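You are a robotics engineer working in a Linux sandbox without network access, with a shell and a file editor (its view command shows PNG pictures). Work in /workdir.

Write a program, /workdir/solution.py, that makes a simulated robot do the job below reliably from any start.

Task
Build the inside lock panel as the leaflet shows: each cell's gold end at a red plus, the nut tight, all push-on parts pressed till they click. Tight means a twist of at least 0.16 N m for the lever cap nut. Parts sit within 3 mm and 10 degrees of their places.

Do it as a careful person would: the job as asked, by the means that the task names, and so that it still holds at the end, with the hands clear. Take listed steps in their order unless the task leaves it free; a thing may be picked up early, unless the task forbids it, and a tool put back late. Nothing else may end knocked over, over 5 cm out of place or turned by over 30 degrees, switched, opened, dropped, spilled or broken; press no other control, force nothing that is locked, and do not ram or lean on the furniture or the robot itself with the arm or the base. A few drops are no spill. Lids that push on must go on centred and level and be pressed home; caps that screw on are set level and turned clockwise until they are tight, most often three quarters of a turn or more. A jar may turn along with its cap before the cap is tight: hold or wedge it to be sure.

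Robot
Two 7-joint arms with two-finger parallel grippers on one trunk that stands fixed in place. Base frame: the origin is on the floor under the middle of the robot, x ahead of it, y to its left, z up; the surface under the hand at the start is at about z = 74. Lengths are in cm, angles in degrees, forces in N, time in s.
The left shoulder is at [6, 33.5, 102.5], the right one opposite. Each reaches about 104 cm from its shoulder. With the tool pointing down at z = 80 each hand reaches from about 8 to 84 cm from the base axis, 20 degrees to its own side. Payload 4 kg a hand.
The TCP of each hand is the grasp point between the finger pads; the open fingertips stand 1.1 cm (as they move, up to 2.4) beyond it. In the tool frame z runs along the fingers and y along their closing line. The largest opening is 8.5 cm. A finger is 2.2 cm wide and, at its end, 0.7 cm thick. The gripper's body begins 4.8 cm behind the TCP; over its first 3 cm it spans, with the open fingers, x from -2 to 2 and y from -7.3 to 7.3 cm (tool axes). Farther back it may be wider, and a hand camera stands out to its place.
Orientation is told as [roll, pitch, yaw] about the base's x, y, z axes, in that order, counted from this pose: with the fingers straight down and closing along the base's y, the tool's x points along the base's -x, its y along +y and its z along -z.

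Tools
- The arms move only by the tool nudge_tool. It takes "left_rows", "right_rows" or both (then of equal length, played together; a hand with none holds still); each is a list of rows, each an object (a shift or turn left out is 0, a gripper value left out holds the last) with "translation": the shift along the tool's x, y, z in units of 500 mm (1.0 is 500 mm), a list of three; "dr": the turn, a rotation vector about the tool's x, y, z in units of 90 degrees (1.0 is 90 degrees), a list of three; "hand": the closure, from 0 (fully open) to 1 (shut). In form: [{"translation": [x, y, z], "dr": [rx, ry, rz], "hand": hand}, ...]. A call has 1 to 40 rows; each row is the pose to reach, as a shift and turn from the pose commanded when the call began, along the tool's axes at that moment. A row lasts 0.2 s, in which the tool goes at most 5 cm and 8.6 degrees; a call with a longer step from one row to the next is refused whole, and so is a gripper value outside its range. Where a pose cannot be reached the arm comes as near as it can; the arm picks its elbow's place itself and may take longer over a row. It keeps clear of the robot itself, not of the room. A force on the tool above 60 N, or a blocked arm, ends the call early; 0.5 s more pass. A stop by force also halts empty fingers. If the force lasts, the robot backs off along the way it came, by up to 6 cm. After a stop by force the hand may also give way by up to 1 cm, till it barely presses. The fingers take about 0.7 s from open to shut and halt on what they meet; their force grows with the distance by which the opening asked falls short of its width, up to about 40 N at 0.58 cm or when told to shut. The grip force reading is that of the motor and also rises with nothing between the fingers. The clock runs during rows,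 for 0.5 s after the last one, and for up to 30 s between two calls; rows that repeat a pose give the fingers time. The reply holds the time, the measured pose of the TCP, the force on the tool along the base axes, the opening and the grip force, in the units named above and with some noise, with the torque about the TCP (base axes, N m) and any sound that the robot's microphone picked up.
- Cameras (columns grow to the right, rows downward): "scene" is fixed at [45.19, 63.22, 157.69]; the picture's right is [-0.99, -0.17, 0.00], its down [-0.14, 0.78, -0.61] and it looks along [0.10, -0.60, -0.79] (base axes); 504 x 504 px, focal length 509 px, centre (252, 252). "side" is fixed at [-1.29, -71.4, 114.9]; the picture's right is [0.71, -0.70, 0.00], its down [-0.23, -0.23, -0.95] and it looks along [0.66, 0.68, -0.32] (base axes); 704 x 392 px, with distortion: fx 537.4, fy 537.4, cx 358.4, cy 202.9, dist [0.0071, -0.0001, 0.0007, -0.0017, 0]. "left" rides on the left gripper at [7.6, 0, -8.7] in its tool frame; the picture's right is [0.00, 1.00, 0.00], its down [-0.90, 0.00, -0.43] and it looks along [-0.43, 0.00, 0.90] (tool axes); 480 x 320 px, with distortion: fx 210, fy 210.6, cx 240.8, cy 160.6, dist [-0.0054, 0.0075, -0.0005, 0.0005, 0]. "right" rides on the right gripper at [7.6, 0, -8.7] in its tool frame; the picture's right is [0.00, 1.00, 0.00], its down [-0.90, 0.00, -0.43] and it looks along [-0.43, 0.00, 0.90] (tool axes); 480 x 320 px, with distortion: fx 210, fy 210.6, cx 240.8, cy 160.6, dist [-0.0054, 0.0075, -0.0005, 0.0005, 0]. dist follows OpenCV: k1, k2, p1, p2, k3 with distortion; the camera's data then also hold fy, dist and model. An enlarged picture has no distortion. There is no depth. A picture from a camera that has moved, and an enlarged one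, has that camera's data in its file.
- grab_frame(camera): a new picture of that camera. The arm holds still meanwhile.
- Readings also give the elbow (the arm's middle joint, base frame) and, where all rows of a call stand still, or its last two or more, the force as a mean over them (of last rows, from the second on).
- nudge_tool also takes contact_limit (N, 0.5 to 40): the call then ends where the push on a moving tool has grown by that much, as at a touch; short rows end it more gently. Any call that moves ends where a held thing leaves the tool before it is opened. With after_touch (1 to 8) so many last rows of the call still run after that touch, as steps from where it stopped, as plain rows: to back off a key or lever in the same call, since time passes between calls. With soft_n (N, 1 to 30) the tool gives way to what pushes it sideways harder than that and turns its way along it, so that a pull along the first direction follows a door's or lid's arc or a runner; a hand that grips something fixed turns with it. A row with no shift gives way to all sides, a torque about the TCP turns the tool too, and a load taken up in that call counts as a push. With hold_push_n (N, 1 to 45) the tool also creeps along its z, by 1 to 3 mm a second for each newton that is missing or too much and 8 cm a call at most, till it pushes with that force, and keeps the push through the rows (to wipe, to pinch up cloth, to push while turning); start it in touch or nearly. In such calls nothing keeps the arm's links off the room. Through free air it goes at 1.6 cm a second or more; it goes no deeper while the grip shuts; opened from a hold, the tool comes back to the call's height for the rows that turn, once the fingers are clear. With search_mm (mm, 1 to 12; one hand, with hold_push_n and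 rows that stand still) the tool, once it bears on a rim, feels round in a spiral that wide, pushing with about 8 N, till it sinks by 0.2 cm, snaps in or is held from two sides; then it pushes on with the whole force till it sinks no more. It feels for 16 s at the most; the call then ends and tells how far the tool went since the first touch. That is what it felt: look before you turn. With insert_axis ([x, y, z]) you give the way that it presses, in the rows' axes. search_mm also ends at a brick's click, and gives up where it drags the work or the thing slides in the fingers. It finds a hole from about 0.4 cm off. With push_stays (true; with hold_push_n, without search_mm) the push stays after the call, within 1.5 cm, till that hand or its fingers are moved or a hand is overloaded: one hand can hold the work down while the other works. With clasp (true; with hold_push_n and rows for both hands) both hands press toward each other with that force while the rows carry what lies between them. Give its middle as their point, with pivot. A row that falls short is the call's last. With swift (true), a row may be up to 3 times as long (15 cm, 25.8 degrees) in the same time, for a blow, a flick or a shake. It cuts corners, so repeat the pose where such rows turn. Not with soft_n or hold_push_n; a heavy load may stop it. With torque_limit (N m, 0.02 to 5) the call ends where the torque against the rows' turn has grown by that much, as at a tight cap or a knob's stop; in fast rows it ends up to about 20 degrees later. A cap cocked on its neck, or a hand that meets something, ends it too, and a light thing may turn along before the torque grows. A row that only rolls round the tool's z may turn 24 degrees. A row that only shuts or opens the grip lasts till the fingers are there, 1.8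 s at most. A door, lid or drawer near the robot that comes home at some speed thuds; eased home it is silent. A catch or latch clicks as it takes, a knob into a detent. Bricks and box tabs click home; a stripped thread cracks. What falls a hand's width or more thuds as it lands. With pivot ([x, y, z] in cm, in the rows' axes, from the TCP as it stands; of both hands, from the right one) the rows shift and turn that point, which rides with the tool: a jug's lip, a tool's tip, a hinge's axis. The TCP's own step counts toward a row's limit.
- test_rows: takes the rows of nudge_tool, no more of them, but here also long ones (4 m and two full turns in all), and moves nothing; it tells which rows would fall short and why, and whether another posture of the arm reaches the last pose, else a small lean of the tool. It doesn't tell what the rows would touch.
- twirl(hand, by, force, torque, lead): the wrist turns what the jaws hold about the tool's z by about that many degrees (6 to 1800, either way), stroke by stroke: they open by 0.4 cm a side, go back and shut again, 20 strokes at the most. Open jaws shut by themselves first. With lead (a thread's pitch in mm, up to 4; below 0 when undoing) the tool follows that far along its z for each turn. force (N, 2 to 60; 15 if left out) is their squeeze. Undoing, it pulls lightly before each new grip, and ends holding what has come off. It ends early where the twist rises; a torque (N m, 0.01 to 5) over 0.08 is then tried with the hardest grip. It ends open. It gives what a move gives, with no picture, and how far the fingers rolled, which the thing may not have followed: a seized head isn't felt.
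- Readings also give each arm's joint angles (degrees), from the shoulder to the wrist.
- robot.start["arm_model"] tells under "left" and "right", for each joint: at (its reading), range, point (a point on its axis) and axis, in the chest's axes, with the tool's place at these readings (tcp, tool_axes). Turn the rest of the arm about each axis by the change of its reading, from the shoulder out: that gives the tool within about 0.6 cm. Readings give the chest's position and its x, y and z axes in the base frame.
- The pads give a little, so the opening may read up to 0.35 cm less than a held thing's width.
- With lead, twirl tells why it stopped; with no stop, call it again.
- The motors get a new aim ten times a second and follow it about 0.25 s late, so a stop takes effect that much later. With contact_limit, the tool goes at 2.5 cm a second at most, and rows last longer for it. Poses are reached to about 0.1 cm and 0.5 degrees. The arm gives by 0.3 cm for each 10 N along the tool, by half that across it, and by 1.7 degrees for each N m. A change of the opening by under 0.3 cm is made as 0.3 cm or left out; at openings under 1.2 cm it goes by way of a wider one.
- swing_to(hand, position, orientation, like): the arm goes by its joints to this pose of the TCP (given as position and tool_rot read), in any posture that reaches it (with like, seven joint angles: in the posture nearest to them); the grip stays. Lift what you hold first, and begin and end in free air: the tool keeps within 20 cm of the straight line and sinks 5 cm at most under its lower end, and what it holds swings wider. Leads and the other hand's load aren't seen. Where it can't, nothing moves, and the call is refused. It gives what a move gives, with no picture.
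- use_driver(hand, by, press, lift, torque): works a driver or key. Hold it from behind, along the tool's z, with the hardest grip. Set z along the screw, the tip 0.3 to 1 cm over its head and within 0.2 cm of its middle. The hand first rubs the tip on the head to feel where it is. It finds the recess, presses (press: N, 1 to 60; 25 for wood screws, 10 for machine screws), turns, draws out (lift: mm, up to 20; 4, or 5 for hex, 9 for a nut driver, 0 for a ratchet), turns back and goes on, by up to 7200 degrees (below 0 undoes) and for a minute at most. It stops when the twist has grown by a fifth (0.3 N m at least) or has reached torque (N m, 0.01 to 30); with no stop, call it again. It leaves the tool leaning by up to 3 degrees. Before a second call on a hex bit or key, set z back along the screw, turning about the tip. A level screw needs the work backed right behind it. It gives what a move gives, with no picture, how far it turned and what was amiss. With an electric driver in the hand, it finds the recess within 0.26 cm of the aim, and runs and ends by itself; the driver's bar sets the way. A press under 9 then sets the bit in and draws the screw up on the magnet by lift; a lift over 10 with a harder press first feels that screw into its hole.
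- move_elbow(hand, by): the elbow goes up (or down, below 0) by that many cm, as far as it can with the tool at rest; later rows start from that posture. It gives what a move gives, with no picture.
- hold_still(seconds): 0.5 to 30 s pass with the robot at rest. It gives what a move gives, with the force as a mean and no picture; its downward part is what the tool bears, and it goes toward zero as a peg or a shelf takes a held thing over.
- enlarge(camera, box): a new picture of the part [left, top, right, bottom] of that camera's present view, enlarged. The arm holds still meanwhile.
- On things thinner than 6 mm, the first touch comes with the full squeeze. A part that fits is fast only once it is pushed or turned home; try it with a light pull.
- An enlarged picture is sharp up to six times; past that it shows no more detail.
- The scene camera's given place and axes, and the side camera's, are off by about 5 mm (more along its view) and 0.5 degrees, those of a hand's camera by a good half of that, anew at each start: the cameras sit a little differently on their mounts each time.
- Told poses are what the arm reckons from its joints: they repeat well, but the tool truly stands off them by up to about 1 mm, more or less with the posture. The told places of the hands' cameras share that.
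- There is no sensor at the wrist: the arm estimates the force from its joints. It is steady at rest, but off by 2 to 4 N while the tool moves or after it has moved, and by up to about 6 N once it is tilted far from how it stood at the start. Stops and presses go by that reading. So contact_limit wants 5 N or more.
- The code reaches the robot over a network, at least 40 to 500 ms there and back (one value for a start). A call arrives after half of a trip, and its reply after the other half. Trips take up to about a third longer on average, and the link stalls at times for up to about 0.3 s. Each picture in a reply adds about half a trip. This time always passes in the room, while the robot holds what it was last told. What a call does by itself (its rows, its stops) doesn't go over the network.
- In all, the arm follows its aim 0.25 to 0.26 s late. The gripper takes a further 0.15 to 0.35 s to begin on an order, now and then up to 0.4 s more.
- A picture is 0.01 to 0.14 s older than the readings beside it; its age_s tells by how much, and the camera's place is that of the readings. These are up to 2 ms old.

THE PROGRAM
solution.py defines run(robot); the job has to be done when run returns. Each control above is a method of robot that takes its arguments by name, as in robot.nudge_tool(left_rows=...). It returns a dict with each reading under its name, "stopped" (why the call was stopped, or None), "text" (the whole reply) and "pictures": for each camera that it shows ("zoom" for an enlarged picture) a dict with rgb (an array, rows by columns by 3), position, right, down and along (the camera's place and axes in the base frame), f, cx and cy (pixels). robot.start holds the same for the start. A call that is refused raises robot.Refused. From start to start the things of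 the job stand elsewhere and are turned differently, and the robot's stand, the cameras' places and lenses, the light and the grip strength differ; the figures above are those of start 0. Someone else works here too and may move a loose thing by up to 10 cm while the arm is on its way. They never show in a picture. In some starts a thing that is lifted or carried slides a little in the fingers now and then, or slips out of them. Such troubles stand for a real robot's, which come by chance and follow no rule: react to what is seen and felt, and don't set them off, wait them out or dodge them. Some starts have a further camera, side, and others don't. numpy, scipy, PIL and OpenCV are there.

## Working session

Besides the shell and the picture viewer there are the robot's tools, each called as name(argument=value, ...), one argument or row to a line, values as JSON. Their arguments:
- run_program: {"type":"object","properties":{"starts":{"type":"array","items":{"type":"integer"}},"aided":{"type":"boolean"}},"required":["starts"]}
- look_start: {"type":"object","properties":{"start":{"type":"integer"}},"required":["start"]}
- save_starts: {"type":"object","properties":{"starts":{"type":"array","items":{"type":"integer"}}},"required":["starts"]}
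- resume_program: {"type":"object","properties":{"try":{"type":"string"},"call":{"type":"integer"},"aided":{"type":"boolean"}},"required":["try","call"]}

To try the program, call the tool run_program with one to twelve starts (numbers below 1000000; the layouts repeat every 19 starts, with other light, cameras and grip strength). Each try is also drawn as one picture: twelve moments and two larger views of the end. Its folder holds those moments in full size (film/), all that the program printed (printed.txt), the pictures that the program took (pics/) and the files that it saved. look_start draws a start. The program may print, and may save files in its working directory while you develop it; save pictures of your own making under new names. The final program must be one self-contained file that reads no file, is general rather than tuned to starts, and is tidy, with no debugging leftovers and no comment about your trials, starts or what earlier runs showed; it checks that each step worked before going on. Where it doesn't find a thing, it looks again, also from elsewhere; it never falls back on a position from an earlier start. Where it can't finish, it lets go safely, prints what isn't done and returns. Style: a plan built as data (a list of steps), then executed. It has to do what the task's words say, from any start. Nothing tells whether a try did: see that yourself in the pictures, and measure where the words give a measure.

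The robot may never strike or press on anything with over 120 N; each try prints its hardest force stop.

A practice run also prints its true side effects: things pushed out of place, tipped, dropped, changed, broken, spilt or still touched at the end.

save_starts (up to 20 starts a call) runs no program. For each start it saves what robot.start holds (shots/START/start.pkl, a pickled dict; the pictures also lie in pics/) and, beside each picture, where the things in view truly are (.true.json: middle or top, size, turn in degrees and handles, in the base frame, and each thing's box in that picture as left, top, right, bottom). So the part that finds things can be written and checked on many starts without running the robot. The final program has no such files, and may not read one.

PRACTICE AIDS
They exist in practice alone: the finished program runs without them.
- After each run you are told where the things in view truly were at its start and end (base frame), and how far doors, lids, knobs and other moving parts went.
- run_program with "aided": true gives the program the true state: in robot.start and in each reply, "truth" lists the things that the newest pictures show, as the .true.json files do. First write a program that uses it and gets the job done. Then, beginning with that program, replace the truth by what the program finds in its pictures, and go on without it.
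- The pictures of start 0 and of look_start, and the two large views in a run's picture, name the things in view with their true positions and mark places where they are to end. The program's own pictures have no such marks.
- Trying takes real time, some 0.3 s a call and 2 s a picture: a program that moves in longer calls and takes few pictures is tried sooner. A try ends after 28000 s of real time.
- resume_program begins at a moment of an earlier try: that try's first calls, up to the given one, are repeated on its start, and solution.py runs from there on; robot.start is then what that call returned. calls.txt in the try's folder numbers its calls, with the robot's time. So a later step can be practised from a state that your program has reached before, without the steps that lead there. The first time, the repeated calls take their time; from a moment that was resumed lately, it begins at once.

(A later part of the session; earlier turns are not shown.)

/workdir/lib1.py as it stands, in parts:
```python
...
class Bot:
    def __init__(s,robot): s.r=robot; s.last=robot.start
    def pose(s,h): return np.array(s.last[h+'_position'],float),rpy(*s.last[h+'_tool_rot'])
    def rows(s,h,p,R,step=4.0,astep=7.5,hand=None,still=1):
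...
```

View /workdir/view/m.png

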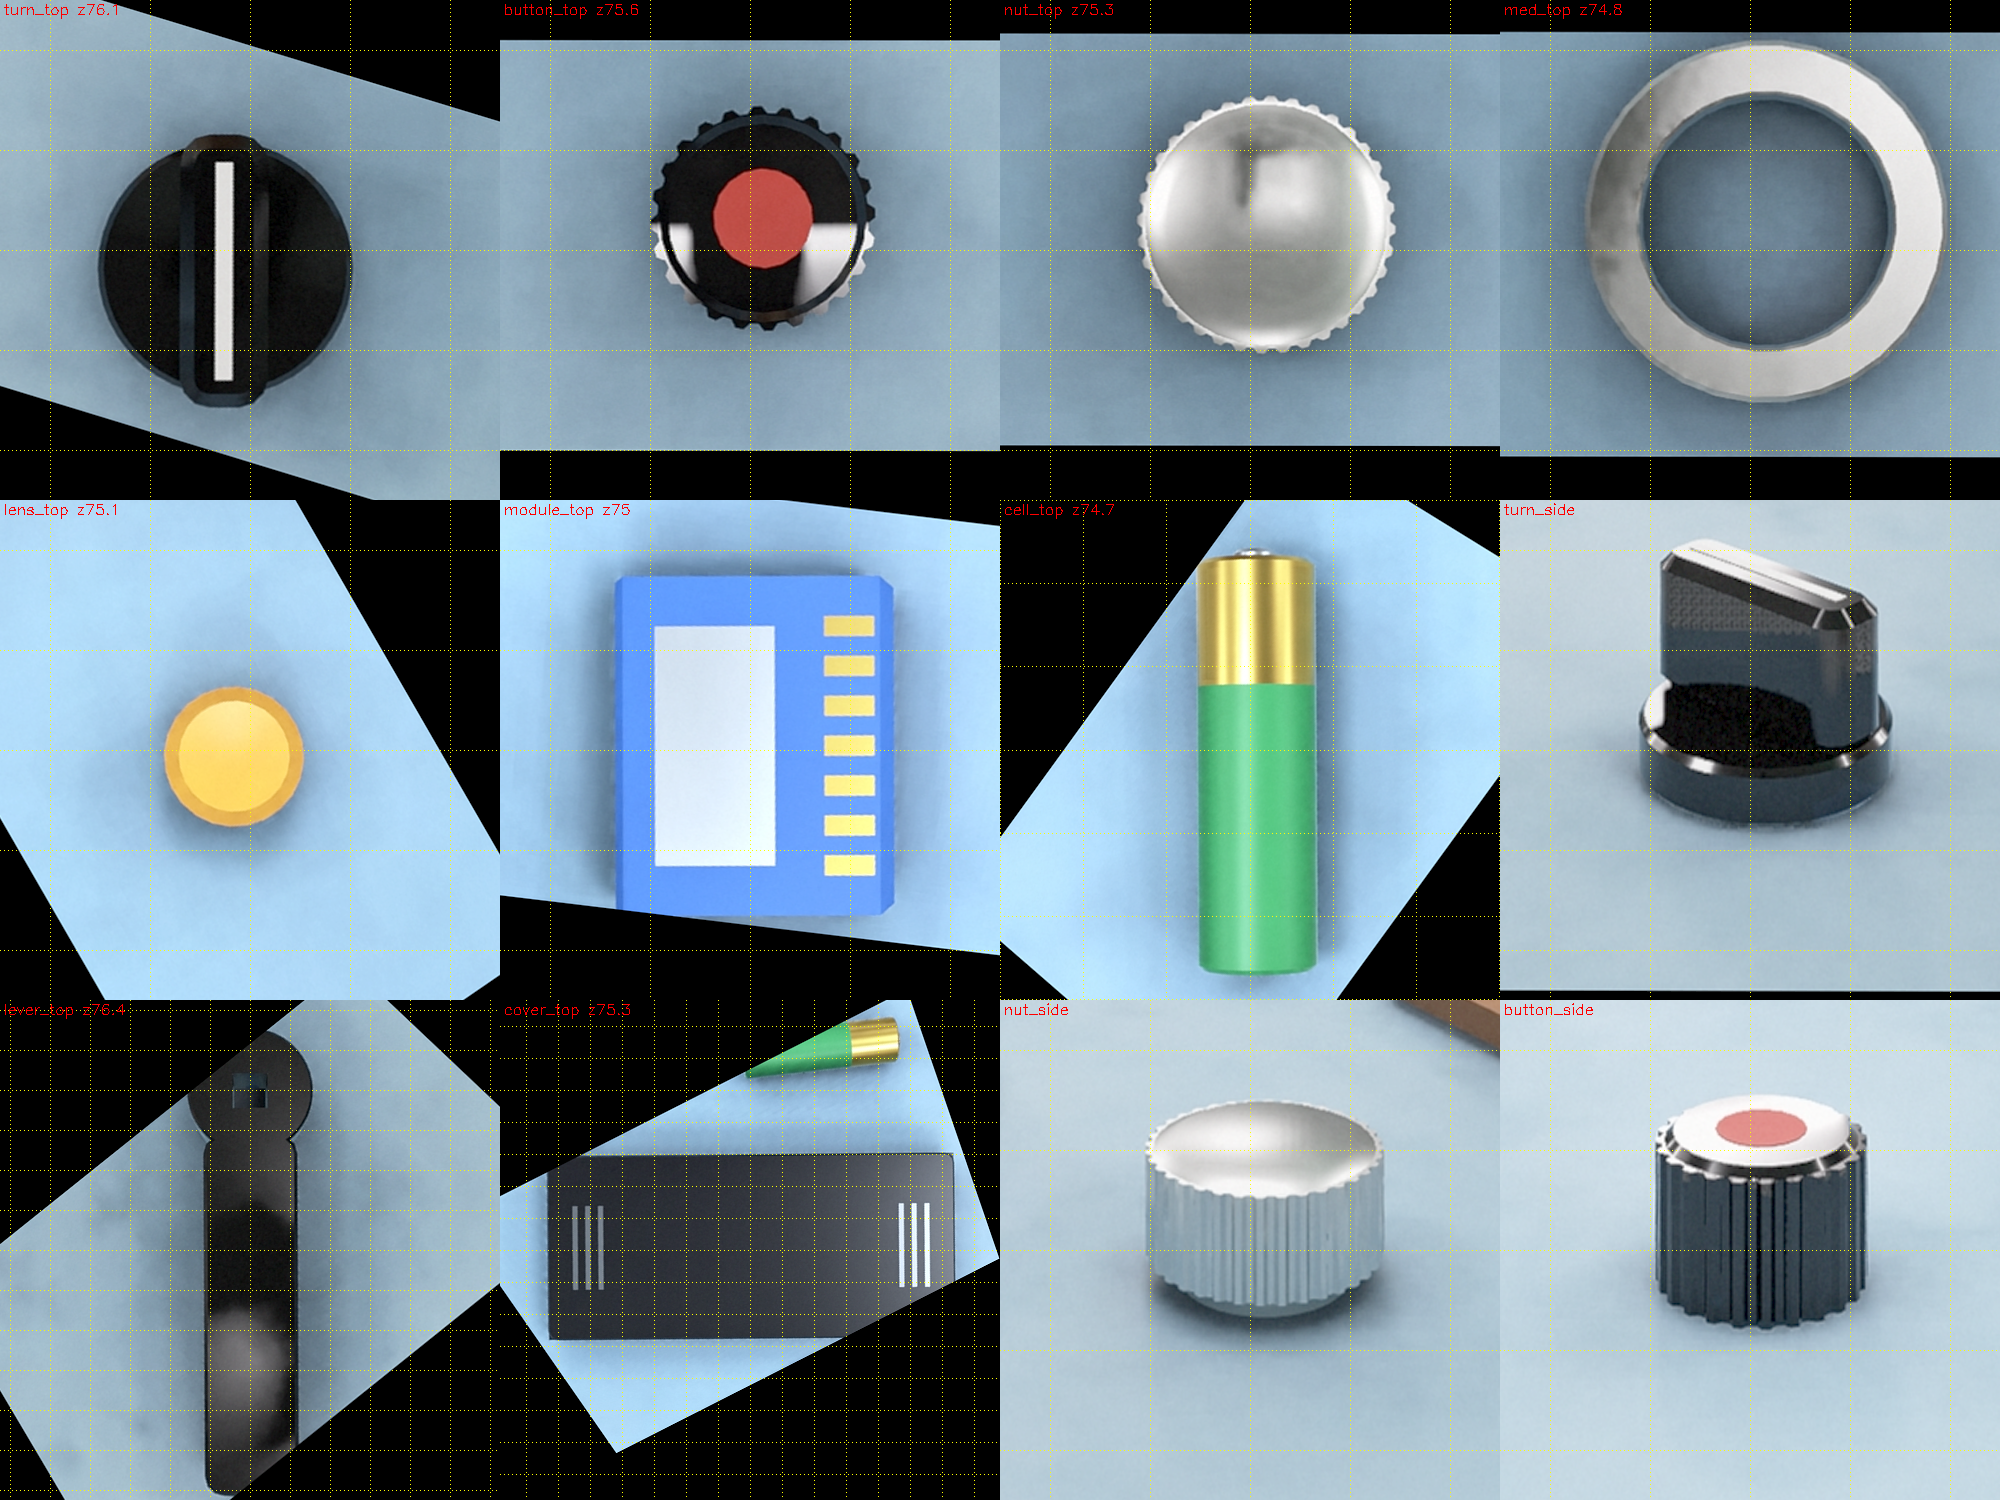

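```bash
mkdir -p /workdir/src; cd /workdir/src; cat > a_geometry.py <<'E'
"""Build the inside lock panel: radio module, cells, cover, trim rings, controls, lever and nut.

Lengths are in cm, angles in degrees, forces in N. A pose is a 4 x 4 matrix.
"""
from dataclasses import dataclass, field

import cv2
import numpy as np
from scipy.optimize import least_squares
from scipy.spatial.transform import Rotation

X, Y, Z = np.eye(3)


class Trouble(Exception):
    """A step did not work."""


# ---------------------------------------------------------------- geometry

def turn(axis, degrees):
    T = np.eye(4)
    T[:3, :3] = Rotation.from_rotvec(np.asarray(axis, float) * degrees, degrees=True).as_matrix()
    return T


def shift(x=0.0, y=0.0, z=0.0):
    T = np.eye(4)
    T[:3, 3] = x, y, z
    return T


def twist(v):
    """The pose of a shift v[:3] and a rotation vector v[3:]."""
    return shift(*v[:3]) @ turn(v[3:], 1.0)


def inverse(T):
    out = np.eye(4)
    out[:3, :3] = T[:3, :3].T
    out[:3, 3] = -T[:3, :3].T @ T[:3, 3]
    return out


def apply(T, points):
    return np.asarray(points, float) @ T[:3, :3].T + T[:3, 3]


def rotvec(T):
    return Rotation.from_matrix(T[:3, :3]).as_rotvec(degrees=True)


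def angle(a, b):
    return np.degrees(np.arctan2(np.linalg.norm(np.cross(a, b)), np.dot(a, b)))


def heading(v):
    return np.degrees(np.arctan2(v[1], v[0]))


def wrap(degrees):
    return (degrees + 180.0) % 360.0 - 180.0


def distance(A, B):
    return float(np.linalg.norm(A[:3, 3] - B[:3, 3]))


def circle(r, z, x=0.0, y=0.0, n=36):
    a = np.arange(n) * 2 * np.pi / n
    return np.stack([x + r * np.cos(a), y + r * np.sin(a), np.full(n, z)], 1)


def rectangle(half_x, half_y, z, x=0.0, y=0.0):
    return np.array([(x + i * half_x, y + j * half_y, z) for i, j in ((1, -1), (1, 1), (-1, 1), (-1, -1))])


def cross_mark(long, short, z, x, y):
    arm = np.array([(long, -short, 0.0), (long, short, 0.0), (short, short, 0.0)])
    return np.vstack([apply(shift(x, y, z) @ turn(Z, a), arm) for a in (0, 90, 180, 270)])


def lathe(*profile, x=0.0, y=0.0):
    """The corners of a round solid with the given (radius, height) profile."""
    return np.vstack([circle(r, z, x, y) for r, z in profile])


def stack(*loops):
    return np.vstack(loops)


@dataclass
class Shape:
    """What a camera sees of a thing: outlines of convex solids, and flat anticlockwise marks."""
    solids: list = field(default_factory=list)
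    marks: list = field(default_factory=list)

E
cat > c_fit.py <<'E'

# ---------------------------------------------------------------- fitting shapes to pictures

class View:
    """An undistorted picture with its camera, and the boxes (pose, low, high) that hide things in it."""

    def __init__(self, picture, mount, blockers=()):
        axes = np.stack([picture["right"], picture["down"], picture["along"]], 1)
        self.told = shift(*picture["position"])
        self.told[:3, :3] = Rotation.from_matrix(axes).as_matrix()
        self.pose = self.told @ mount
        self.f = picture["f"]
        self.centre = np.array([picture["cx"], picture["cy"]]) - 0.5
        self.rgb = np.ascontiguousarray(picture["rgb"]).astype(np.float32)
        self.soft = cv2.GaussianBlur(self.rgb, (0, 0), 0.9)
        self.blockers = list(blockers)

    @property
    def eye(self):
        return self.pose[:3, 3]

    def project(self, points, pose=None):
        local = apply(inverse(self.pose if pose is None else pose), points)
        return self.centre + self.f * local[..., :2] / np.maximum(local[..., 2:], 1e-3)

    def scale(self, point):
        """Pixels for each cm at this point."""
        return self.f / max(apply(inverse(self.pose), point)[2], 1e-3)

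    def colours(self, uv):
        uv = np.asarray(uv, np.float32)
        return cv2.remap(self.soft, uv[..., 0], uv[..., 1], cv2.INTER_LINEAR, borderMode=cv2.BORDER_REPLICATE)

    def shows(self, points, border=3):
        uv = self.project(points)
        seen = np.all((uv >= border) & (uv < np.array(self.rgb.shape[1::-1]) - border - 1), axis=-1)
        for T, low, high in self.blockers:
            eye = apply(inverse(T), self.eye)
            ray = apply(inverse(T), points) - eye
            ray[np.abs(ray) < 1e-9] = 1e-9
            a, b = (np.asarray(low) - eye) / ray, (np.asarray(high) - eye) / ray
            enter, leave = np.minimum(a, b).max(-1), np.maximum(a, b).min(-1)
            seen &= (enter > leave) | (enter > 1.0) | (leave < 0.0)
        return seen


def along_loop(loop, step):
    """Evenly spaced points on a closed polygon, and its direction at them."""
    edges = np.roll(loop, -1, 0) - loop
    lengths = np.linalg.norm(edges, axis=1) + 1e-9
    ends = np.cumsum(lengths)
    n = max(8, int(ends[-1] / step))
    s = (np.arange(n) + 0.5) * ends[-1] / n
    i = np.searchsorted(ends, s)
    directions = edges[i] / lengths[i, None]
    return loop[i] + directions * (s - ends[i] + lengths[i])[:, None], directions


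def edges_of(shape, T, view):
    """The shape's visible edge points: in its own frame, in the picture, and their normals there."""
    step = 5.0 / view.scale(T[:3, 3])
    eye = apply(inverse(T), view.eye)
    hulls, samples = [], []
    for solid in shape.solids:
        uv = view.project(apply(T, solid)).astype(np.float32)
        order = cv2.convexHull(uv, returnPoints=False).ravel()
        hulls.append(uv[order])
        samples.append(along_loop(solid[order], step))
    for i, (points, directions) in enumerate(samples):
        uv = view.project(apply(T, points))
        outer = np.ones(len(points), bool)
        for hull in hulls[:i] + hulls[i + 1:]:
            side = np.roll(hull, -1, 0) - hull
            to = uv[:, None] - hull
            outer &= np.any(side[:, 0] * to[..., 1] - side[:, 1] * to[..., 0] < 0, axis=1)
        samples[i] = points[outer], directions[outer]
    for mark in shape.marks:
        if angle(np.cross(mark, np.roll(mark, -1, 0)).sum(0), eye - mark[0]) < 80:
            samples.append(along_loop(mark, step))
    points = np.vstack([np.zeros((0, 3))] + [p for p, _ in samples])
    directions = np.vstack([np.zeros((0, 3))] + [d for _, d in samples])
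    seen = view.shows(apply(T, points))
    points, directions = points[seen], directions[seen]
    uv = view.project(apply(T, points))
    tangent = view.project(apply(T, points + 0.01 * directions)) - uv
    tangent /= np.linalg.norm(tangent, axis=1, keepdims=True) + 1e-12
    return points, uv, tangent[:, ::-1] * (1, -1)


def match_edges(shape, T, view, reach):
    """For each edge point, the picture's best edge within `reach` pixels along the normal."""
    points, uv, normals = edges_of(shape, T, view)
    if not len(points):
        return points, uv, normals, np.zeros(0), np.zeros(0)
    s = np.arange(-reach - 1.5, reach + 1.6, 0.5)
    profile = view.colours(uv[:, None] + s[:, None] * normals[:, None])
    slope = np.linalg.norm(profile[:, 4:] - profile[:, :-4], axis=2) / 2
    s = s[2:-2]
    peak = (slope[:, 1:-1] >= slope[:, :-2]) & (slope[:, 1:-1] > slope[:, 2:])
    worth = peak * np.sqrt(slope[:, 1:-1]) * np.exp(-0.5 * (s[1:-1] / (0.8 * reach)) ** 2)
    i, rows = worth.argmax(1) + 1, np.arange(len(points))
    before, top, after = slope[rows, i - 1], slope[rows, i], slope[rows, i + 1]
    offset = s[i] + 0.25 * np.clip((before - after) / np.minimum(before - 2 * top + after, -1e-6), -1, 1)
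    weight = peak[rows, i - 1] * np.clip((top - 2.5) / 8.0, 0.0, 1.0)
    return points, uv + offset[:, None] * normals, normals, weight, offset


def agreement(shape, T, views):
    """The share of the shape's visible edge that the pictures confirm."""
    good = []
    for view in views:
        *_, weight, offset = match_edges(shape, T, view, 3.0)
        good.append((weight > 0.2) & (np.abs(offset) < max(1.2, 0.03 * view.scale(T[:3, 3]))))
    good = np.concatenate(good)
    return float(good.sum() / max(len(good), 25))


def refine(shape, T, views, spread, frame=None, reaches=(7, 5, 3.5, 2.5, 2.5)):
    """Fit the pose to the pictures' edges. `spread` is the doubt in the six freedoms of `frame`."""
    frame = shift(*T[:3, 3]) if frame is None else frame
    spread = np.asarray(spread, float)
    free = np.flatnonzero(spread)
    local, v = inverse(frame) @ T, np.zeros(6)
    for reach in reaches:
        now = frame @ twist(v) @ local
        normal_matrix = np.diag(1.0 / spread[free] ** 2)
        gradient = -v[free] / spread[free] ** 2
        for view in views:
            points, found, normals, weight, offset = match_edges(shape, now, view, reach)
            base = view.project(apply(now, points))
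            moved = [view.project(apply(frame @ twist(v + 0.01 * np.eye(6)[k]) @ local, points)) for k in free]
            J = np.stack([((m - base) * normals).sum(1) / 0.01 for m in moved], 1)
            weight = weight / (1.0 + (offset / (0.45 * reach)) ** 2) ** 2 / 4.0
            normal_matrix += J.T @ (J * weight[:, None])
            gradient += J.T @ (weight * offset)
        v[free] += np.linalg.solve(normal_matrix, gradient)
    return frame @ twist(v) @ local


def edge_maps(view, shrink):
    """Edge strength for twelve directions, in a shrunken picture."""
    small = cv2.resize(view.soft, None, fx=1 / shrink, fy=1 / shrink, interpolation=cv2.INTER_AREA)
    gx, gy = cv2.Sobel(small, -1, 1, 0) / 8, cv2.Sobel(small, -1, 0, 1) / 8
    size = np.sqrt((gx ** 2 + gy ** 2).sum(2)) + 1e-6
    maps = []
    for a in np.arange(12) * np.pi / 12:
        across = np.linalg.norm(gx * np.cos(a) + gy * np.sin(a), axis=2)
        maps.append((across / size) ** 6 * size / (size + 10.0))
    return np.array(maps)


def search(shape, guesses, view, span, axes=(X, Y)):
    """Slide each guess by up to `span` along two axes; the poses, best first."""
    shrink = 2
    maps = edge_maps(view, shrink)
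    r = int(np.ceil(span * view.scale(guesses[0][:3, 3]) / shrink))
    maps = np.pad(maps, ((0, 0), (r + 1, r + 1), (r + 1, r + 1)))
    results = []
    for T in guesses:
        points, uv, normals = edges_of(shape, T, view)
        if len(points) < 12:
            continue
        bins = np.round(np.arctan2(normals[:, 1], normals[:, 0]) * 12 / np.pi).astype(int) % 12
        spots = np.round((uv + 0.5) / shrink - 0.5).astype(int) + 1
        score = sum(maps[b, y:y + 2 * r + 1, x:x + 2 * r + 1] for b, (x, y) in zip(bins, spots))
        row, col = np.unravel_index(score.argmax(), score.shape)
        middle = apply(T, points.mean(0))
        J = np.stack([view.project(middle + a * 0.1) - view.project(middle) for a in axes], 1) / 0.1
        step = np.linalg.solve(J, shrink * np.array([col - r, row - r])) @ np.array(axes)
        results.append((score.max() / (len(points) + 20), shift(*step) @ T))
    return [T for _, T in sorted(results, key=lambda result: -result[0])]

E
cat > shapes0.py <<'E'

def ring_shape(outer, inner):
    return Shape(marks=[circle(outer - 0.05, 0.8), circle(inner + 0.05, 0.8)])
UPRIGHT = turn(X, 90)
SHAPES = dict(
 large=ring_shape(2.35,1.68), med=ring_shape(1.85,1.28), small=ring_shape(1.5,0.98),
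 nut=Shape(marks=[circle(1.26,1.35)]),
 lens=Shape([lathe((0.7,0),(0.7,1.1),(0.55,1.3))],[circle(0.55,1.3)]),
 button=Shape([lathe((1.11,0),(1.11,1.45),(0.95,1.6))],[circle(0.5,1.61)]),
 turn=Shape([lathe((1.35,0),(1.35,0.62),(1.28,0.7)),stack(rectangle(1.38,0.25,0.7),rectangle(1.2,0.45,0.7),rectangle(1.38,0.25,1.95),rectangle(1.2,0.45,1.95),rectangle(1.22,0.3,2.1))],[rectangle(1.1,0.09,2.11)]),
 lever=Shape([lathe((1.6,0),(1.6,2.35)),stack(rectangle(4.4,1.2,1.6,x=-5.8),rectangle(4.4,1.2,2.35,x=-5.8)),stack(rectangle(0.5,1.2,0,x=-9.7),rectangle(0.5,1.2,1.6,x=-9.7))],[rectangle(0.43,0.43,2.4)]),
 cover=Shape([stack(rectangle(2.9,6.38,0),rectangle(2.9,6.38,1.2),rectangle(2.8,6.28,1.3))],[rectangle(1.3,0.07,1.3,y=s*y) for s in(1,-1) for y in(4.7,5.1,5.5)]),
 module=Shape([stack(rectangle(1.58,0.38,0),rectangle(1.7,0.5,0.12),rectangle(1.7,0.5,2.74),rectangle(1.64,0.44,2.8))],
    [apply(UPRIGHT,rectangle(1.2,0.6,0.5,y=1.8))]+[apply(UPRIGHT,rectangle(0.1,0.25,0.5,x=0.4*k,y=0.45)) for k in range(-3,4)]),
 cell=Shape([apply(turn(Y,90),lathe((0.66,-2.5),(0.71,-2.45),(0.71,2.38),(0.66,2.43)))]),
)
E
cd ..; cat > t_fit.py <<'E'
exec(open('src/a_geometry.py').read()); exec(open('src/c_fit.py').read()); exec(open('src/shapes0.py').read())
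import pickle,time
def draw(view,shape,T,sc=1.0):
    im=cv2.resize(view.rgb.astype(np.uint8)[:,:,::-1],None,fx=sc,fy=sc,interpolation=cv2.INTER_CUBIC)
    p,f,n,w,o=match_edges(shape,T,view,3.0); uv=view.project(apply(T,p))
    for q,ww,oo in zip(uv,w,o): cv2.circle(im,tuple(np.round(((q+.5)*sc-.5)*8).astype(int)),8,(0,255,0) if ww>.2 and abs(oo)<1.5 else (0,0,255),-1,cv2.LINE_AA,3)
    return im
if __name__=='__main__':
  MR=twist([-0.005,0.288,0.162,0.235,0.094,-0.111])
  G=dict(turn=shift(58.3,24.2,74)@turn(Z,-73),button=shift(61.2,37.1,74),lever=shift(72.3,30.4,74)@turn(Z,231)@shift(4.35),nut=shift(52.3,11.9,74),med=shift(49.5,18.9,74),
   cell=shift(53.7,-15.4,74.71)@turn(Z,-24),lens=shift(60.5,-23.4,74),cover=shift(68,-33.7,74)@turn(Z,3),module=shift(77.2,-15.5,74.5)@turn(Z,217)@turn(X,-90)@shift(z=-1.4))
  ims=[]
  for k,T in G.items():
    M=MR if k in('cell','lens','cover','module') else np.eye(4)
    for s in('top','side'):
        v=View(pickle.load(open(f'runs/004_start0/{k}_{s}.pkl','rb')),M); t=time.time()
        T1=search(SHAPES[k],[T],v,0.8)[0]; T2=refine(SHAPES[k],T1,[v],[1,1,.5,0,0,10])
        print(k,s,np.round(T2[:3,3]-T[:3,3],3),np.round(rotvec(T2@inverse(T)),1),round(agreement(SHAPES[k],T2,[v]),2),round(time.time()-t,2))
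        ims.append(draw(v,SHAPES[k],T2))
  ims+=[ims[0]*0]*(-len(ims)%4)
  cv2.imwrite('view/m.png',np.vstack([np.hstack(ims[i:i+4]) for i in range(0,len(ims),4)]))
E
python3 t_fit.py
```

```text
turn top [0.178 0.275 0.356] [ 0.   0.  -0.2] 0.88 0.04
turn side [0.215 0.05  0.067] [ 0.   0.  -1.1] 0.89 0.03
button top [ 0.128  0.327 -0.196] [ 0.   0.  -0.3] 0.6 0.03
button side [0.276 0.224 0.022] [0.  0.  4.8] 0.91 0.03
lever top [ 0.169  0.247 -0.426] [0.  0.  0.3] 0.88 0.03
lever side [ 0.499  0.573 -0.171] [0.  0.  0.2] 0.77 0.03
nut top [ 0.162  0.27  -0.069] [  0.    0.  -10.1] 0.85 0.02
nut side [ 0.438  0.502 -0.126] [ 0.   0.  -1.8] 0.94 0.02
med top [ 0.125  0.29  -0.11 ] [0.  0.  0.7] 0.82 0.03
med side [ 0.445  0.528 -0.122] [ 0.   0.  -2.2] 0.81 0.03
cell top [-0.171 -0.031 -0.183] [0.  0.  0.2] 0.99 0.03
cell side [-0.164 -0.009 -0.087] [0.  0.  0.2] 0.97 0.02
lens top [-0.161 -0.075 -0.06 ] [ 0.   0.  -0.6] 1.0 0.03
lens side [ 0.165 -0.33  -0.34 ] [ 0.   0.  -0.4] 0.99 0.03
cover top [-0.116  0.014  0.011] [0.  0.  0.5] 1.0 0.03
cover side [-0.011 -0.116 -0.143] [0.  0.  0.3] 0.96 0.05
module top [-0.066  0.002 -0.012] [0.  0.  0.2] 1.0 0.03
module side [-0.053  0.005 -0.101] [0. 0. 0.] 0.97 0.03
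```

View /workdir/view/m.png

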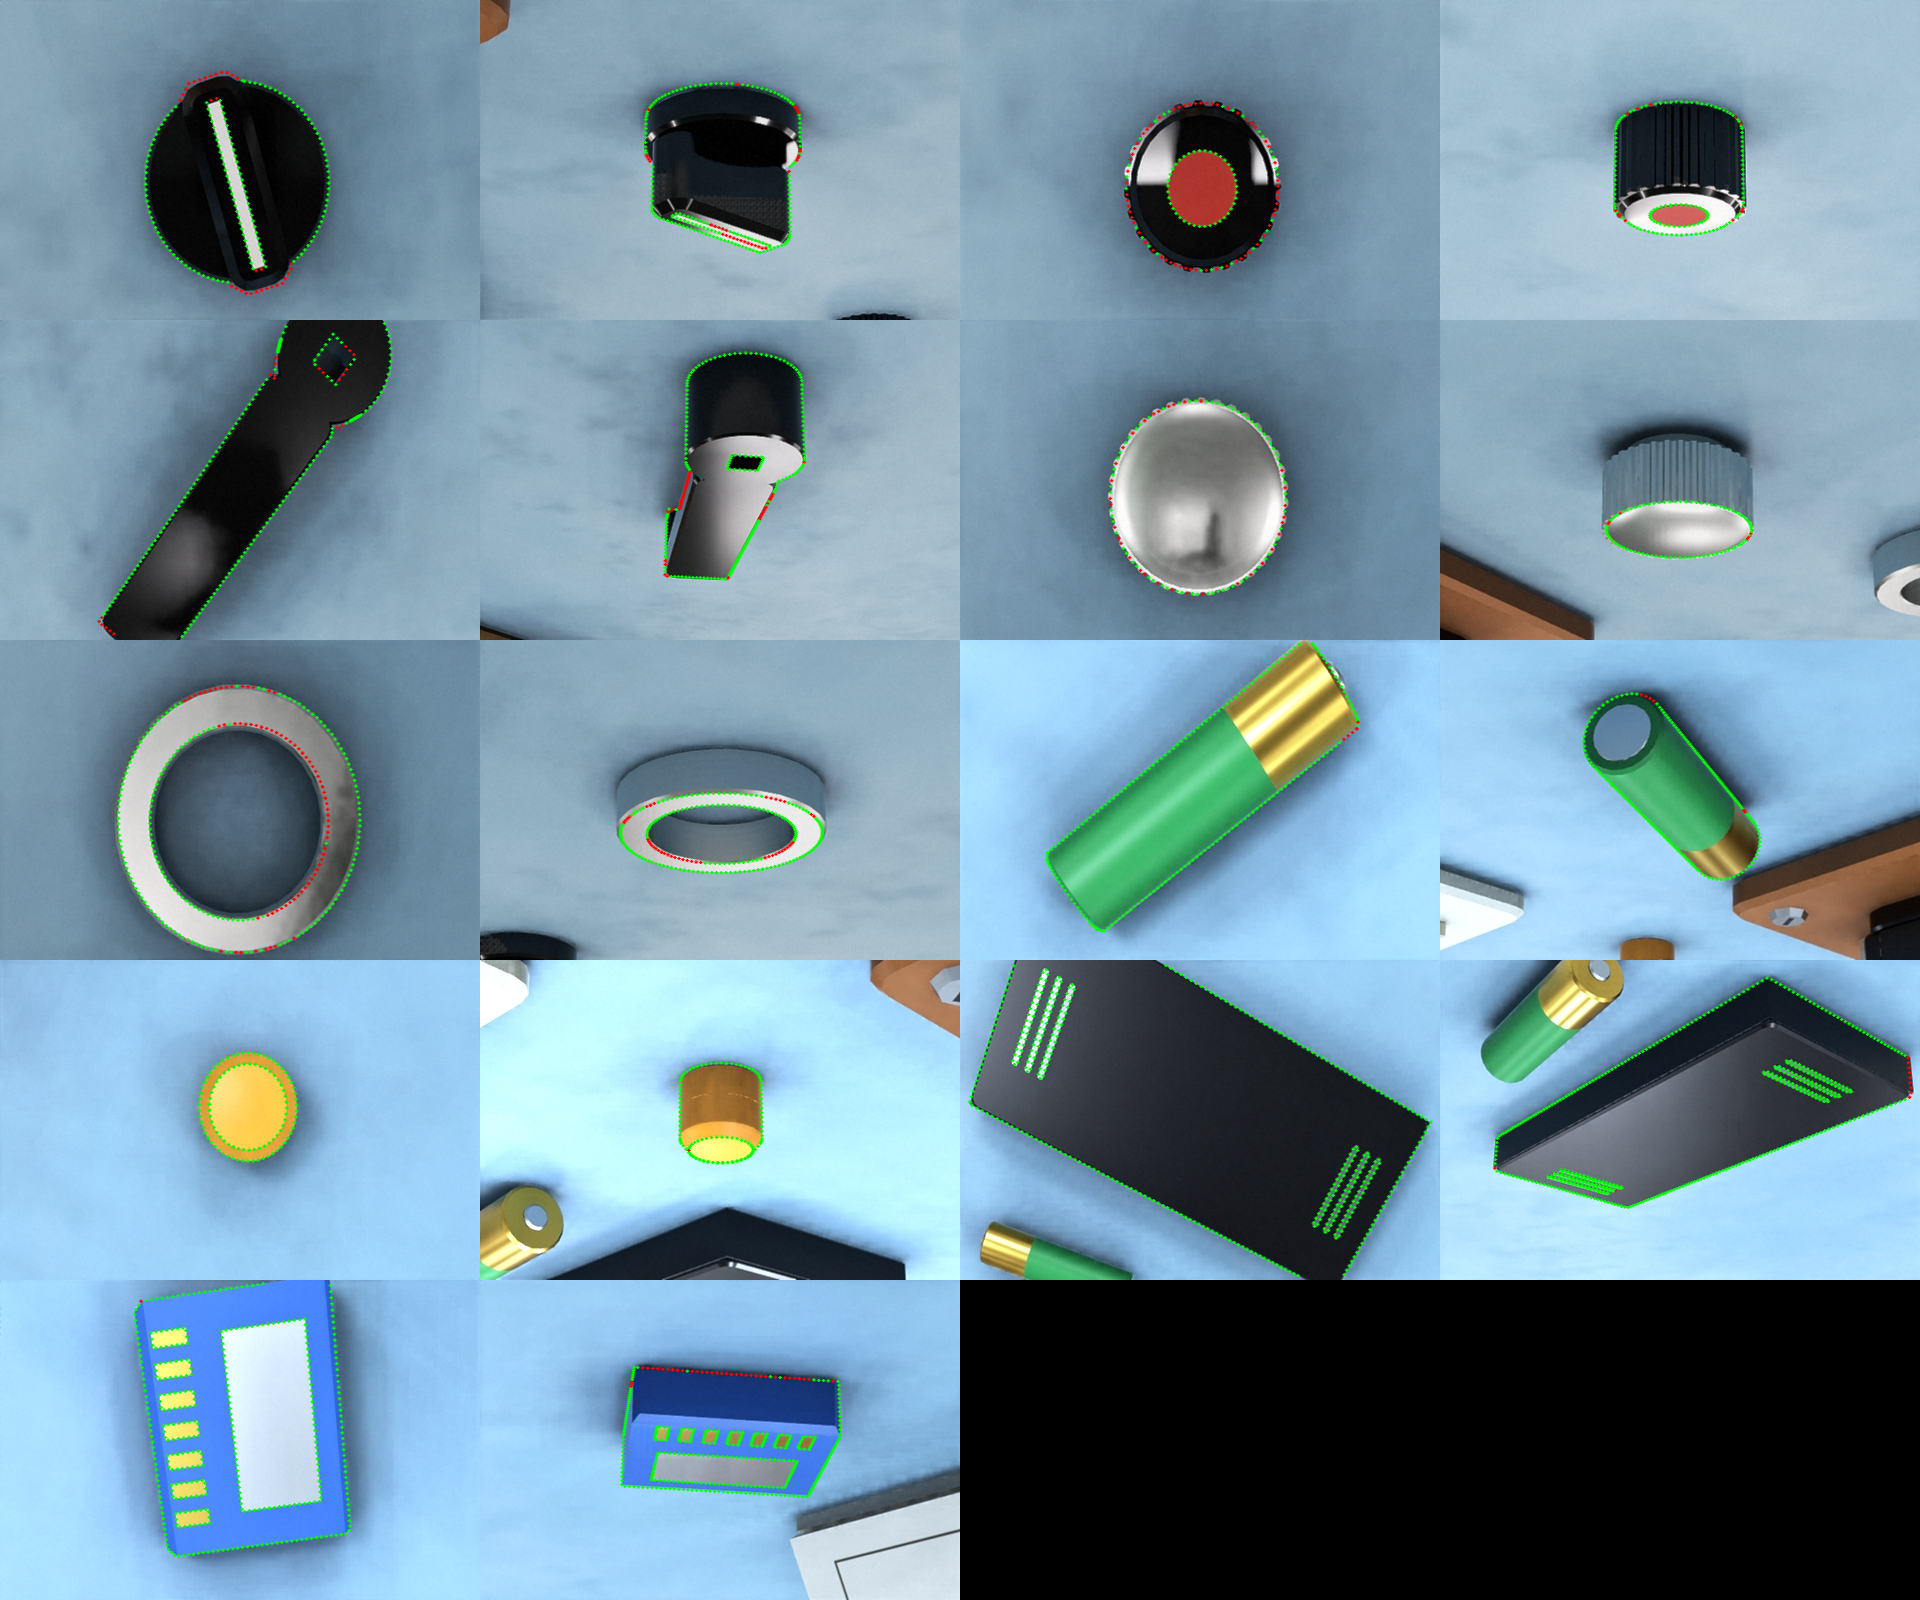

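```bash
cd /workdir/src; cat > d_arm.py <<'E'

# ---------------------------------------------------------------- the arms

DOWN = turn(Y, 180)
LENS = np.array([7.6, 0.0, -8.7])
CAMERA = shift(*LENS) @ turn(Y, -25.5) @ turn(Z, 90)
FULL_OPENING = 8.5


def tip_length(opening):
    """How far the fingertips stand beyond the TCP."""
    return float(np.interp(opening, (0, 1.5, 3, 4.5, 6, 7.25, 8.5), (2.39, 2.41, 2.34, 2.16, 1.88, 1.54, 1.09)))


def finger_boxes(opening):
    """Boxes (low, high) in the tool frame that enclose the fingers and their links."""
    tip, gap = tip_length(opening), opening / 2
    right = [((-1.15, gap - 0.03, tip - 3.9), (1.15, gap + 0.8, tip + 0.05)),
             ((-0.85, gap + 0.6, tip - 3.9), (0.85, gap + 1.55, tip - 0.5)),
             ((-2.0, min(gap, 2.0), -9.0), (2.0, 7.3, tip - 3.6))]
    return right + [((lo[0], -hi[1], lo[2]), (hi[0], -lo[1], hi[2])) for lo, hi in right]


def lean_and_yaw(T):
    """Split a tool's orientation into a lean (rotation vector) after a yaw from pointing down."""
    axis = np.cross(-Z, T[:3, 2])
    lean = axis / max(np.linalg.norm(axis), 1e-9) * angle(-Z, T[:3, 2])
    return lean, heading((turn(-lean, 1.0) @ T @ DOWN)[:3, 0])


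def tool_pose(position, yaw, lean=(0.0, 0.0, 0.0)):
    return shift(*position) @ turn(lean, 1.0) @ turn(Z, yaw) @ DOWN


class Link:
    """The robot, and its newest readings."""

    def __init__(self, robot):
        self.robot, self.readings, self.sounds = robot, robot.start, []

    def call(self, control, **arguments):
        try:
            reply = getattr(self.robot, control)(**arguments)
        except self.robot.Refused as refusal:
            raise Trouble(f"{control} was refused: {refusal}") from None
        if "time_s" in reply:
            self.readings = reply
        self.sounds += [line for line in reply["text"].splitlines() if line.startswith("sound")]
        return reply


class Arm:
    def __init__(self, link, name):
        self.link, self.name = link, name
        self.side = 1 if name == "left" else -1
        start = link.robot.start
        model = start["arm_model"][name]
        shoulder, elbow, wrist = (np.array(model["point"][i]) for i in (1, 3, 5))
        self.shoulder = np.array(start["chest position"]) + shoulder @ np.array(start["chest axes"])
        self.upper, self.fore = np.linalg.norm(elbow - shoulder), np.linalg.norm(wrist - elbow)
        self.hand = np.linalg.norm(model["tcp"] - wrist)
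        self.mount = np.eye(4)

    def reading(self, what):
        return self.link.readings[f"{self.name}_{what}"]

    @property
    def pose(self):
        roll, pitch, yaw = self.reading("tool_rot")
        return shift(*self.reading("position")) @ turn(Z, yaw) @ turn(Y, pitch) @ turn(X, roll) @ DOWN

    @property
    def opening(self):
        return self.reading("grip_width")

    def posture(self, T):
        """With the elbow up: spare reach, the wrist's bend, and its roll from the middle of its range."""
        z = T[:3, 2]
        line = T[:3, 3] - self.hand * z - self.shoulder
        span = np.linalg.norm(line)
        line /= span
        up = Z - line[2] * line
        ahead = min((span ** 2 + self.upper ** 2 - self.fore ** 2) / (2 * span), self.upper)
        forearm = (span - ahead) * line - np.sqrt(self.upper ** 2 - ahead ** 2) * up / np.linalg.norm(up)
        spare = min(self.upper + self.fore - span, span - 27.0)
        return spare, angle(forearm, z), -heading(forearm @ T[:3, :3])

    def ease(self, T):
        """How well the arm can take this pose: above 0 it can, and 1 is at ease."""
        spare, bend, roll = self.posture(T)
        return min((spare - 1.0) / 5.0, (111.0 - bend) / 12.0, (bend - 15.0) / 15.0, (160.0 - abs(roll)) / 30.0, 1.0)

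    def path(self, goal, step):
        """Poses on the straight line to the goal, turning the way that keeps the wrist within its range."""
        start = self.pose
        (lean0, yaw0), (lean1, yaw1) = lean_and_yaw(start), lean_and_yaw(goal)

        def poses(swing):
            turning = abs(swing) + np.linalg.norm(lean1 - lean0)
            n = max(1, int(np.ceil(max(distance(start, goal) / step, turning / 7.5))))
            return [tool_pose(start[:3, 3] + t * (goal - start)[:3, 3], yaw0 + t * swing, lean0 + t * (lean1 - lean0))
                    for t in np.arange(1, n + 1) / n]

        def strain(way):
            rolls = np.unwrap([self.posture(T)[2] for T in [start] + way], period=360)
            return abs(self.side * self.reading("joint angles")[6] + rolls[-1] - rolls[0])

        swing = wrap(yaw1 - yaw0)
        direct = poses(swing)
        if abs(swing) < 5 and distance(start, goal) < 8 or strain(direct) < 170:
            return direct
        return min((direct, poses(swing - 360), poses(swing + 360)), key=strain)

    def rows(self, poses):
        steps = [inverse(self.pose) @ T for T in poses]
        return [{"translation": (S[:3, 3] / 50).tolist(), "dr": (rotvec(S) / 90).tolist()} for S in steps]

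    def nudge(self, rows, **options):
        return self.link.call("nudge_tool", **{f"{self.name}_rows": rows}, **options)

    def move(self, goal, step=4.0, **options):
        """Go straight to the goal; tells why the move was stopped, or None."""
        poses = self.path(goal, step)
        while poses:
            batch, poses = poses[:22], poses[22:]
            stopped = self.nudge(self.rows(batch + batch[-1:] * (not poses)), **options)["stopped"]
            if stopped:
                return stopped
        return None

    def grip(self, opening):
        self.nudge([{"hand": float(np.clip(1 - opening / FULL_OPENING, 0, 1))}] * 2)

    def picture(self, box):
        picture = self.link.call("enlarge", camera=self.name, box=[int(v) for v in box])["pictures"]["zoom"]
        return View(picture, self.mount, [(self.pose, *b) for b in finger_boxes(self.opening)])

    def look(self, points, margin=0.8):
        """An enlarged picture that shows these points with a margin round them."""
        full = self.link.robot.start["pictures"][self.name]
        local = apply(inverse(self.pose @ CAMERA), np.atleast_2d(points))
        uv = np.array([full["cx"], full["cy"]]) + full["f"] * local[:, :2] / np.maximum(local[:, 2:], 1.0)
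        frame = np.array(full["rgb"].shape[1::-1], float)
        need = np.ptp(uv, axis=0) + 2 * margin * full["f"] / max(local[:, 2].min(), 1.0)
        size = frame * np.clip((need / frame).max(), 1 / 6, 1)
        corner = np.clip((uv.min(0) + uv.max(0) - size) / 2, 0, frame - size)
        return self.picture(np.round([*corner, *(corner + size)]))

E
cd ..; cat > collect.py <<'E'
import pickle
def run(robot):
    link=Link(robot); L,R=Arm(link,'left'),Arm(link,'right'); out={'views':[]}
    def keep(tag,arm,v,**kw):
        out['views'].append(dict(tag=tag,arm=arm.name,told=v.told,f=v.f,centre=v.centre,rgb=v.rgb.astype(np.uint8),tool=arm.pose,opening=arm.opening,joints=arm.reading('joint angles'),**kw))
        for t in link.readings.get('truth',[]): truth[(t['name'],tuple(t['centre']))]=t
    truth={(t['name'],tuple(t['centre'])):t for t in robot.start['truth']}
    def go(arm,T):
        s=arm.move(T); e=distance(arm.pose,T)
        sp,b,r=arm.posture(arm.pose); j=arm.reading('joint angles')
        print(arm.name,np.round(T[:3,3],1),'err',round(e,2),np.round(np.linalg.norm(rotvec(inverse(arm.pose)@T)),1),'model',round(sp,1),round(b),round(r*arm.side),'j',j,s or '')
    park=lambda a: go(a,tool_pose((32,a.side*52,104),a.side*110))
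    def up(a):
        if a.pose[2,3]<94: go(a,shift(z=94-a.pose[2,3])@a.pose)
    for a in (L,R): go(a,shift(z=max(0,104-a.pose[2,3]))@a.pose)
    park(L)
    pan=next(t for t in truth.values() if t['name'].startswith('inside'))['centre']
    for a,ys in ((R,(0,-20,-40)),(L,(-4,16,34))):
        for x,yy in ((36,ys[::-1]),(60,ys)):
            for y in yy:
                go(a,tool_pose((x,y+a.side*7.6,103),a.side*90)); keep('survey',a,a.picture([100,0,380,187]))
        if a is L:
            go(a,tool_pose((pan[0]-2,pan[1]+4,101),20,(0,-25,0))); keep('leaflet',a,a.look([[pan[0]+22,pan[1]+y,z] for y in(-22,24) for z in(75,98)]))
        tgt=np.array([pan[0],pan[1]+(8 if a is L else -9),77])
        for yaw,off,h in ((90,0,19),(135,20,17),(180,0,19),(225,20,17),(270,0,19),(315,20,17)):
            best=None
            for lean in (0,10,20,30):
                d=tgt[:2]-a.shoulder[:2]; d/=np.linalg.norm(d)
                T=tool_pose((0,0,0),a.side*yaw,np.array([d[1],-d[0],0])*lean)
                e=tgt+h*np.array([-np.tan(np.radians(off))*np.cos(np.radians(a.side*yaw)),-np.tan(np.radians(off))*np.sin(np.radians(a.side*yaw)),1])
                T=shift(*(e-apply(T,LENS)))@T
                if a.ease(T)>0.1 and apply(inverse(T@CAMERA),tgt)[1]>-0.62*apply(inverse(T@CAMERA),tgt)[2]: best=T; break
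            if best is None: print('no view',yaw); continue
            go(a,best); keep('calib',a,a.look([tgt+(x,y,0) for x in(-3.5,3.5) for y in(-8,8)],0.2))
        up(a)
        for key,t in sorted(truth.items(),key=lambda k:k[0][1][1]):
            c=np.array(t['centre'])
            if t['name'] in('cell rest','inside panel shell','panel leaflet') or (c[1]>0)!=(a is L): continue
            opts=[]
            for yaw in range(0,360,60):
              for lean in (0,15,25):
                d=c[:2]-a.shoulder[:2]; d/=np.linalg.norm(d)
                T=tool_pose(c,yaw+t['yaw'],np.array([d[1],-d[0],0])*lean)@shift(z=-10)
                if a.ease(T)>0.1 and (T@shift(*LENS))[0,3]<pan[0]+20: opts.append((lean,abs(wrap(yaw+t['yaw']-lean_and_yaw(a.pose)[1])),len(opts),T))
            if not opts: print('no look',t); continue
            T=min(opts)[3]; go(a,T)
            r=max(t['size'])/2; keep('part',a,a.look([c+(x,y,0) for x in(-r,r) for y in(-r,r)],1.0),thing=t)
            if t['name']=='battery cell':
                go(a,T@shift(x=-7)); keep('part2',a,a.look([c+(x,y,0) for x in(-r,r) for y in(-r,r)],1.0),thing=t)
        up(a)
        if a is R:
            T=a.pose@shift(0.3,0.2,1)
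            for i in range(5): a.move(T); print('corr',np.round((inverse(T)@a.pose)[:3,3],3),np.round(rotvec(inverse(T)@a.pose),2))
        go(a,shift(z=max(0,103-a.pose[2,3]))@a.pose); park(a)
    out['truth']=list(truth.values()); out['start']={k:v for k,v in robot.start.items() if k!='pictures'}
    pickle.dump(out,open('data.pkl','wb'))
E
cat src/a_geometry.py src/c_fit.py src/d_arm.py collect.py > solution.py; python3 -c "
exec(open('solution.py').read()); print(CAMERA.round(2))
import pickle
class Rb: start=pickle.load(open('shots/0/start.pkl','rb'))
l=Link(Rb)
for n in('left','right'):
    a=Arm(l,n); print(a.posture(a.pose),a.reading('joint angles'),a.shoulder,a.upper,a.fore,a.hand)
"
```

```text
[[ 0.   -0.9  -0.43  7.6 ]
 [ 1.    0.    0.    0.  ]
 [ 0.   -0.43  0.9  -8.7 ]
 [ 0.    0.    0.    1.  ]]
(np.float64(17.00211442717231), np.float64(84.5151324814788), np.float64(153.16139015061722)) [4.2, 17.2, -30.5, 80.2, 8.7, 84.9, 145.6] [  6.03  33.55 102.48] 42.07916824273027 31.439992048345047 30.950012924068385
(np.float64(16.530285127545397), np.float64(84.72996290880184), np.float64(-152.2508013051236)) [2.8, 18.9, -34.8, 78.9, 10.7, 85.5, 143.0] [  6.02 -33.53 102.48] 42.080748567486296 31.44239494695021 30.95000807754337
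```

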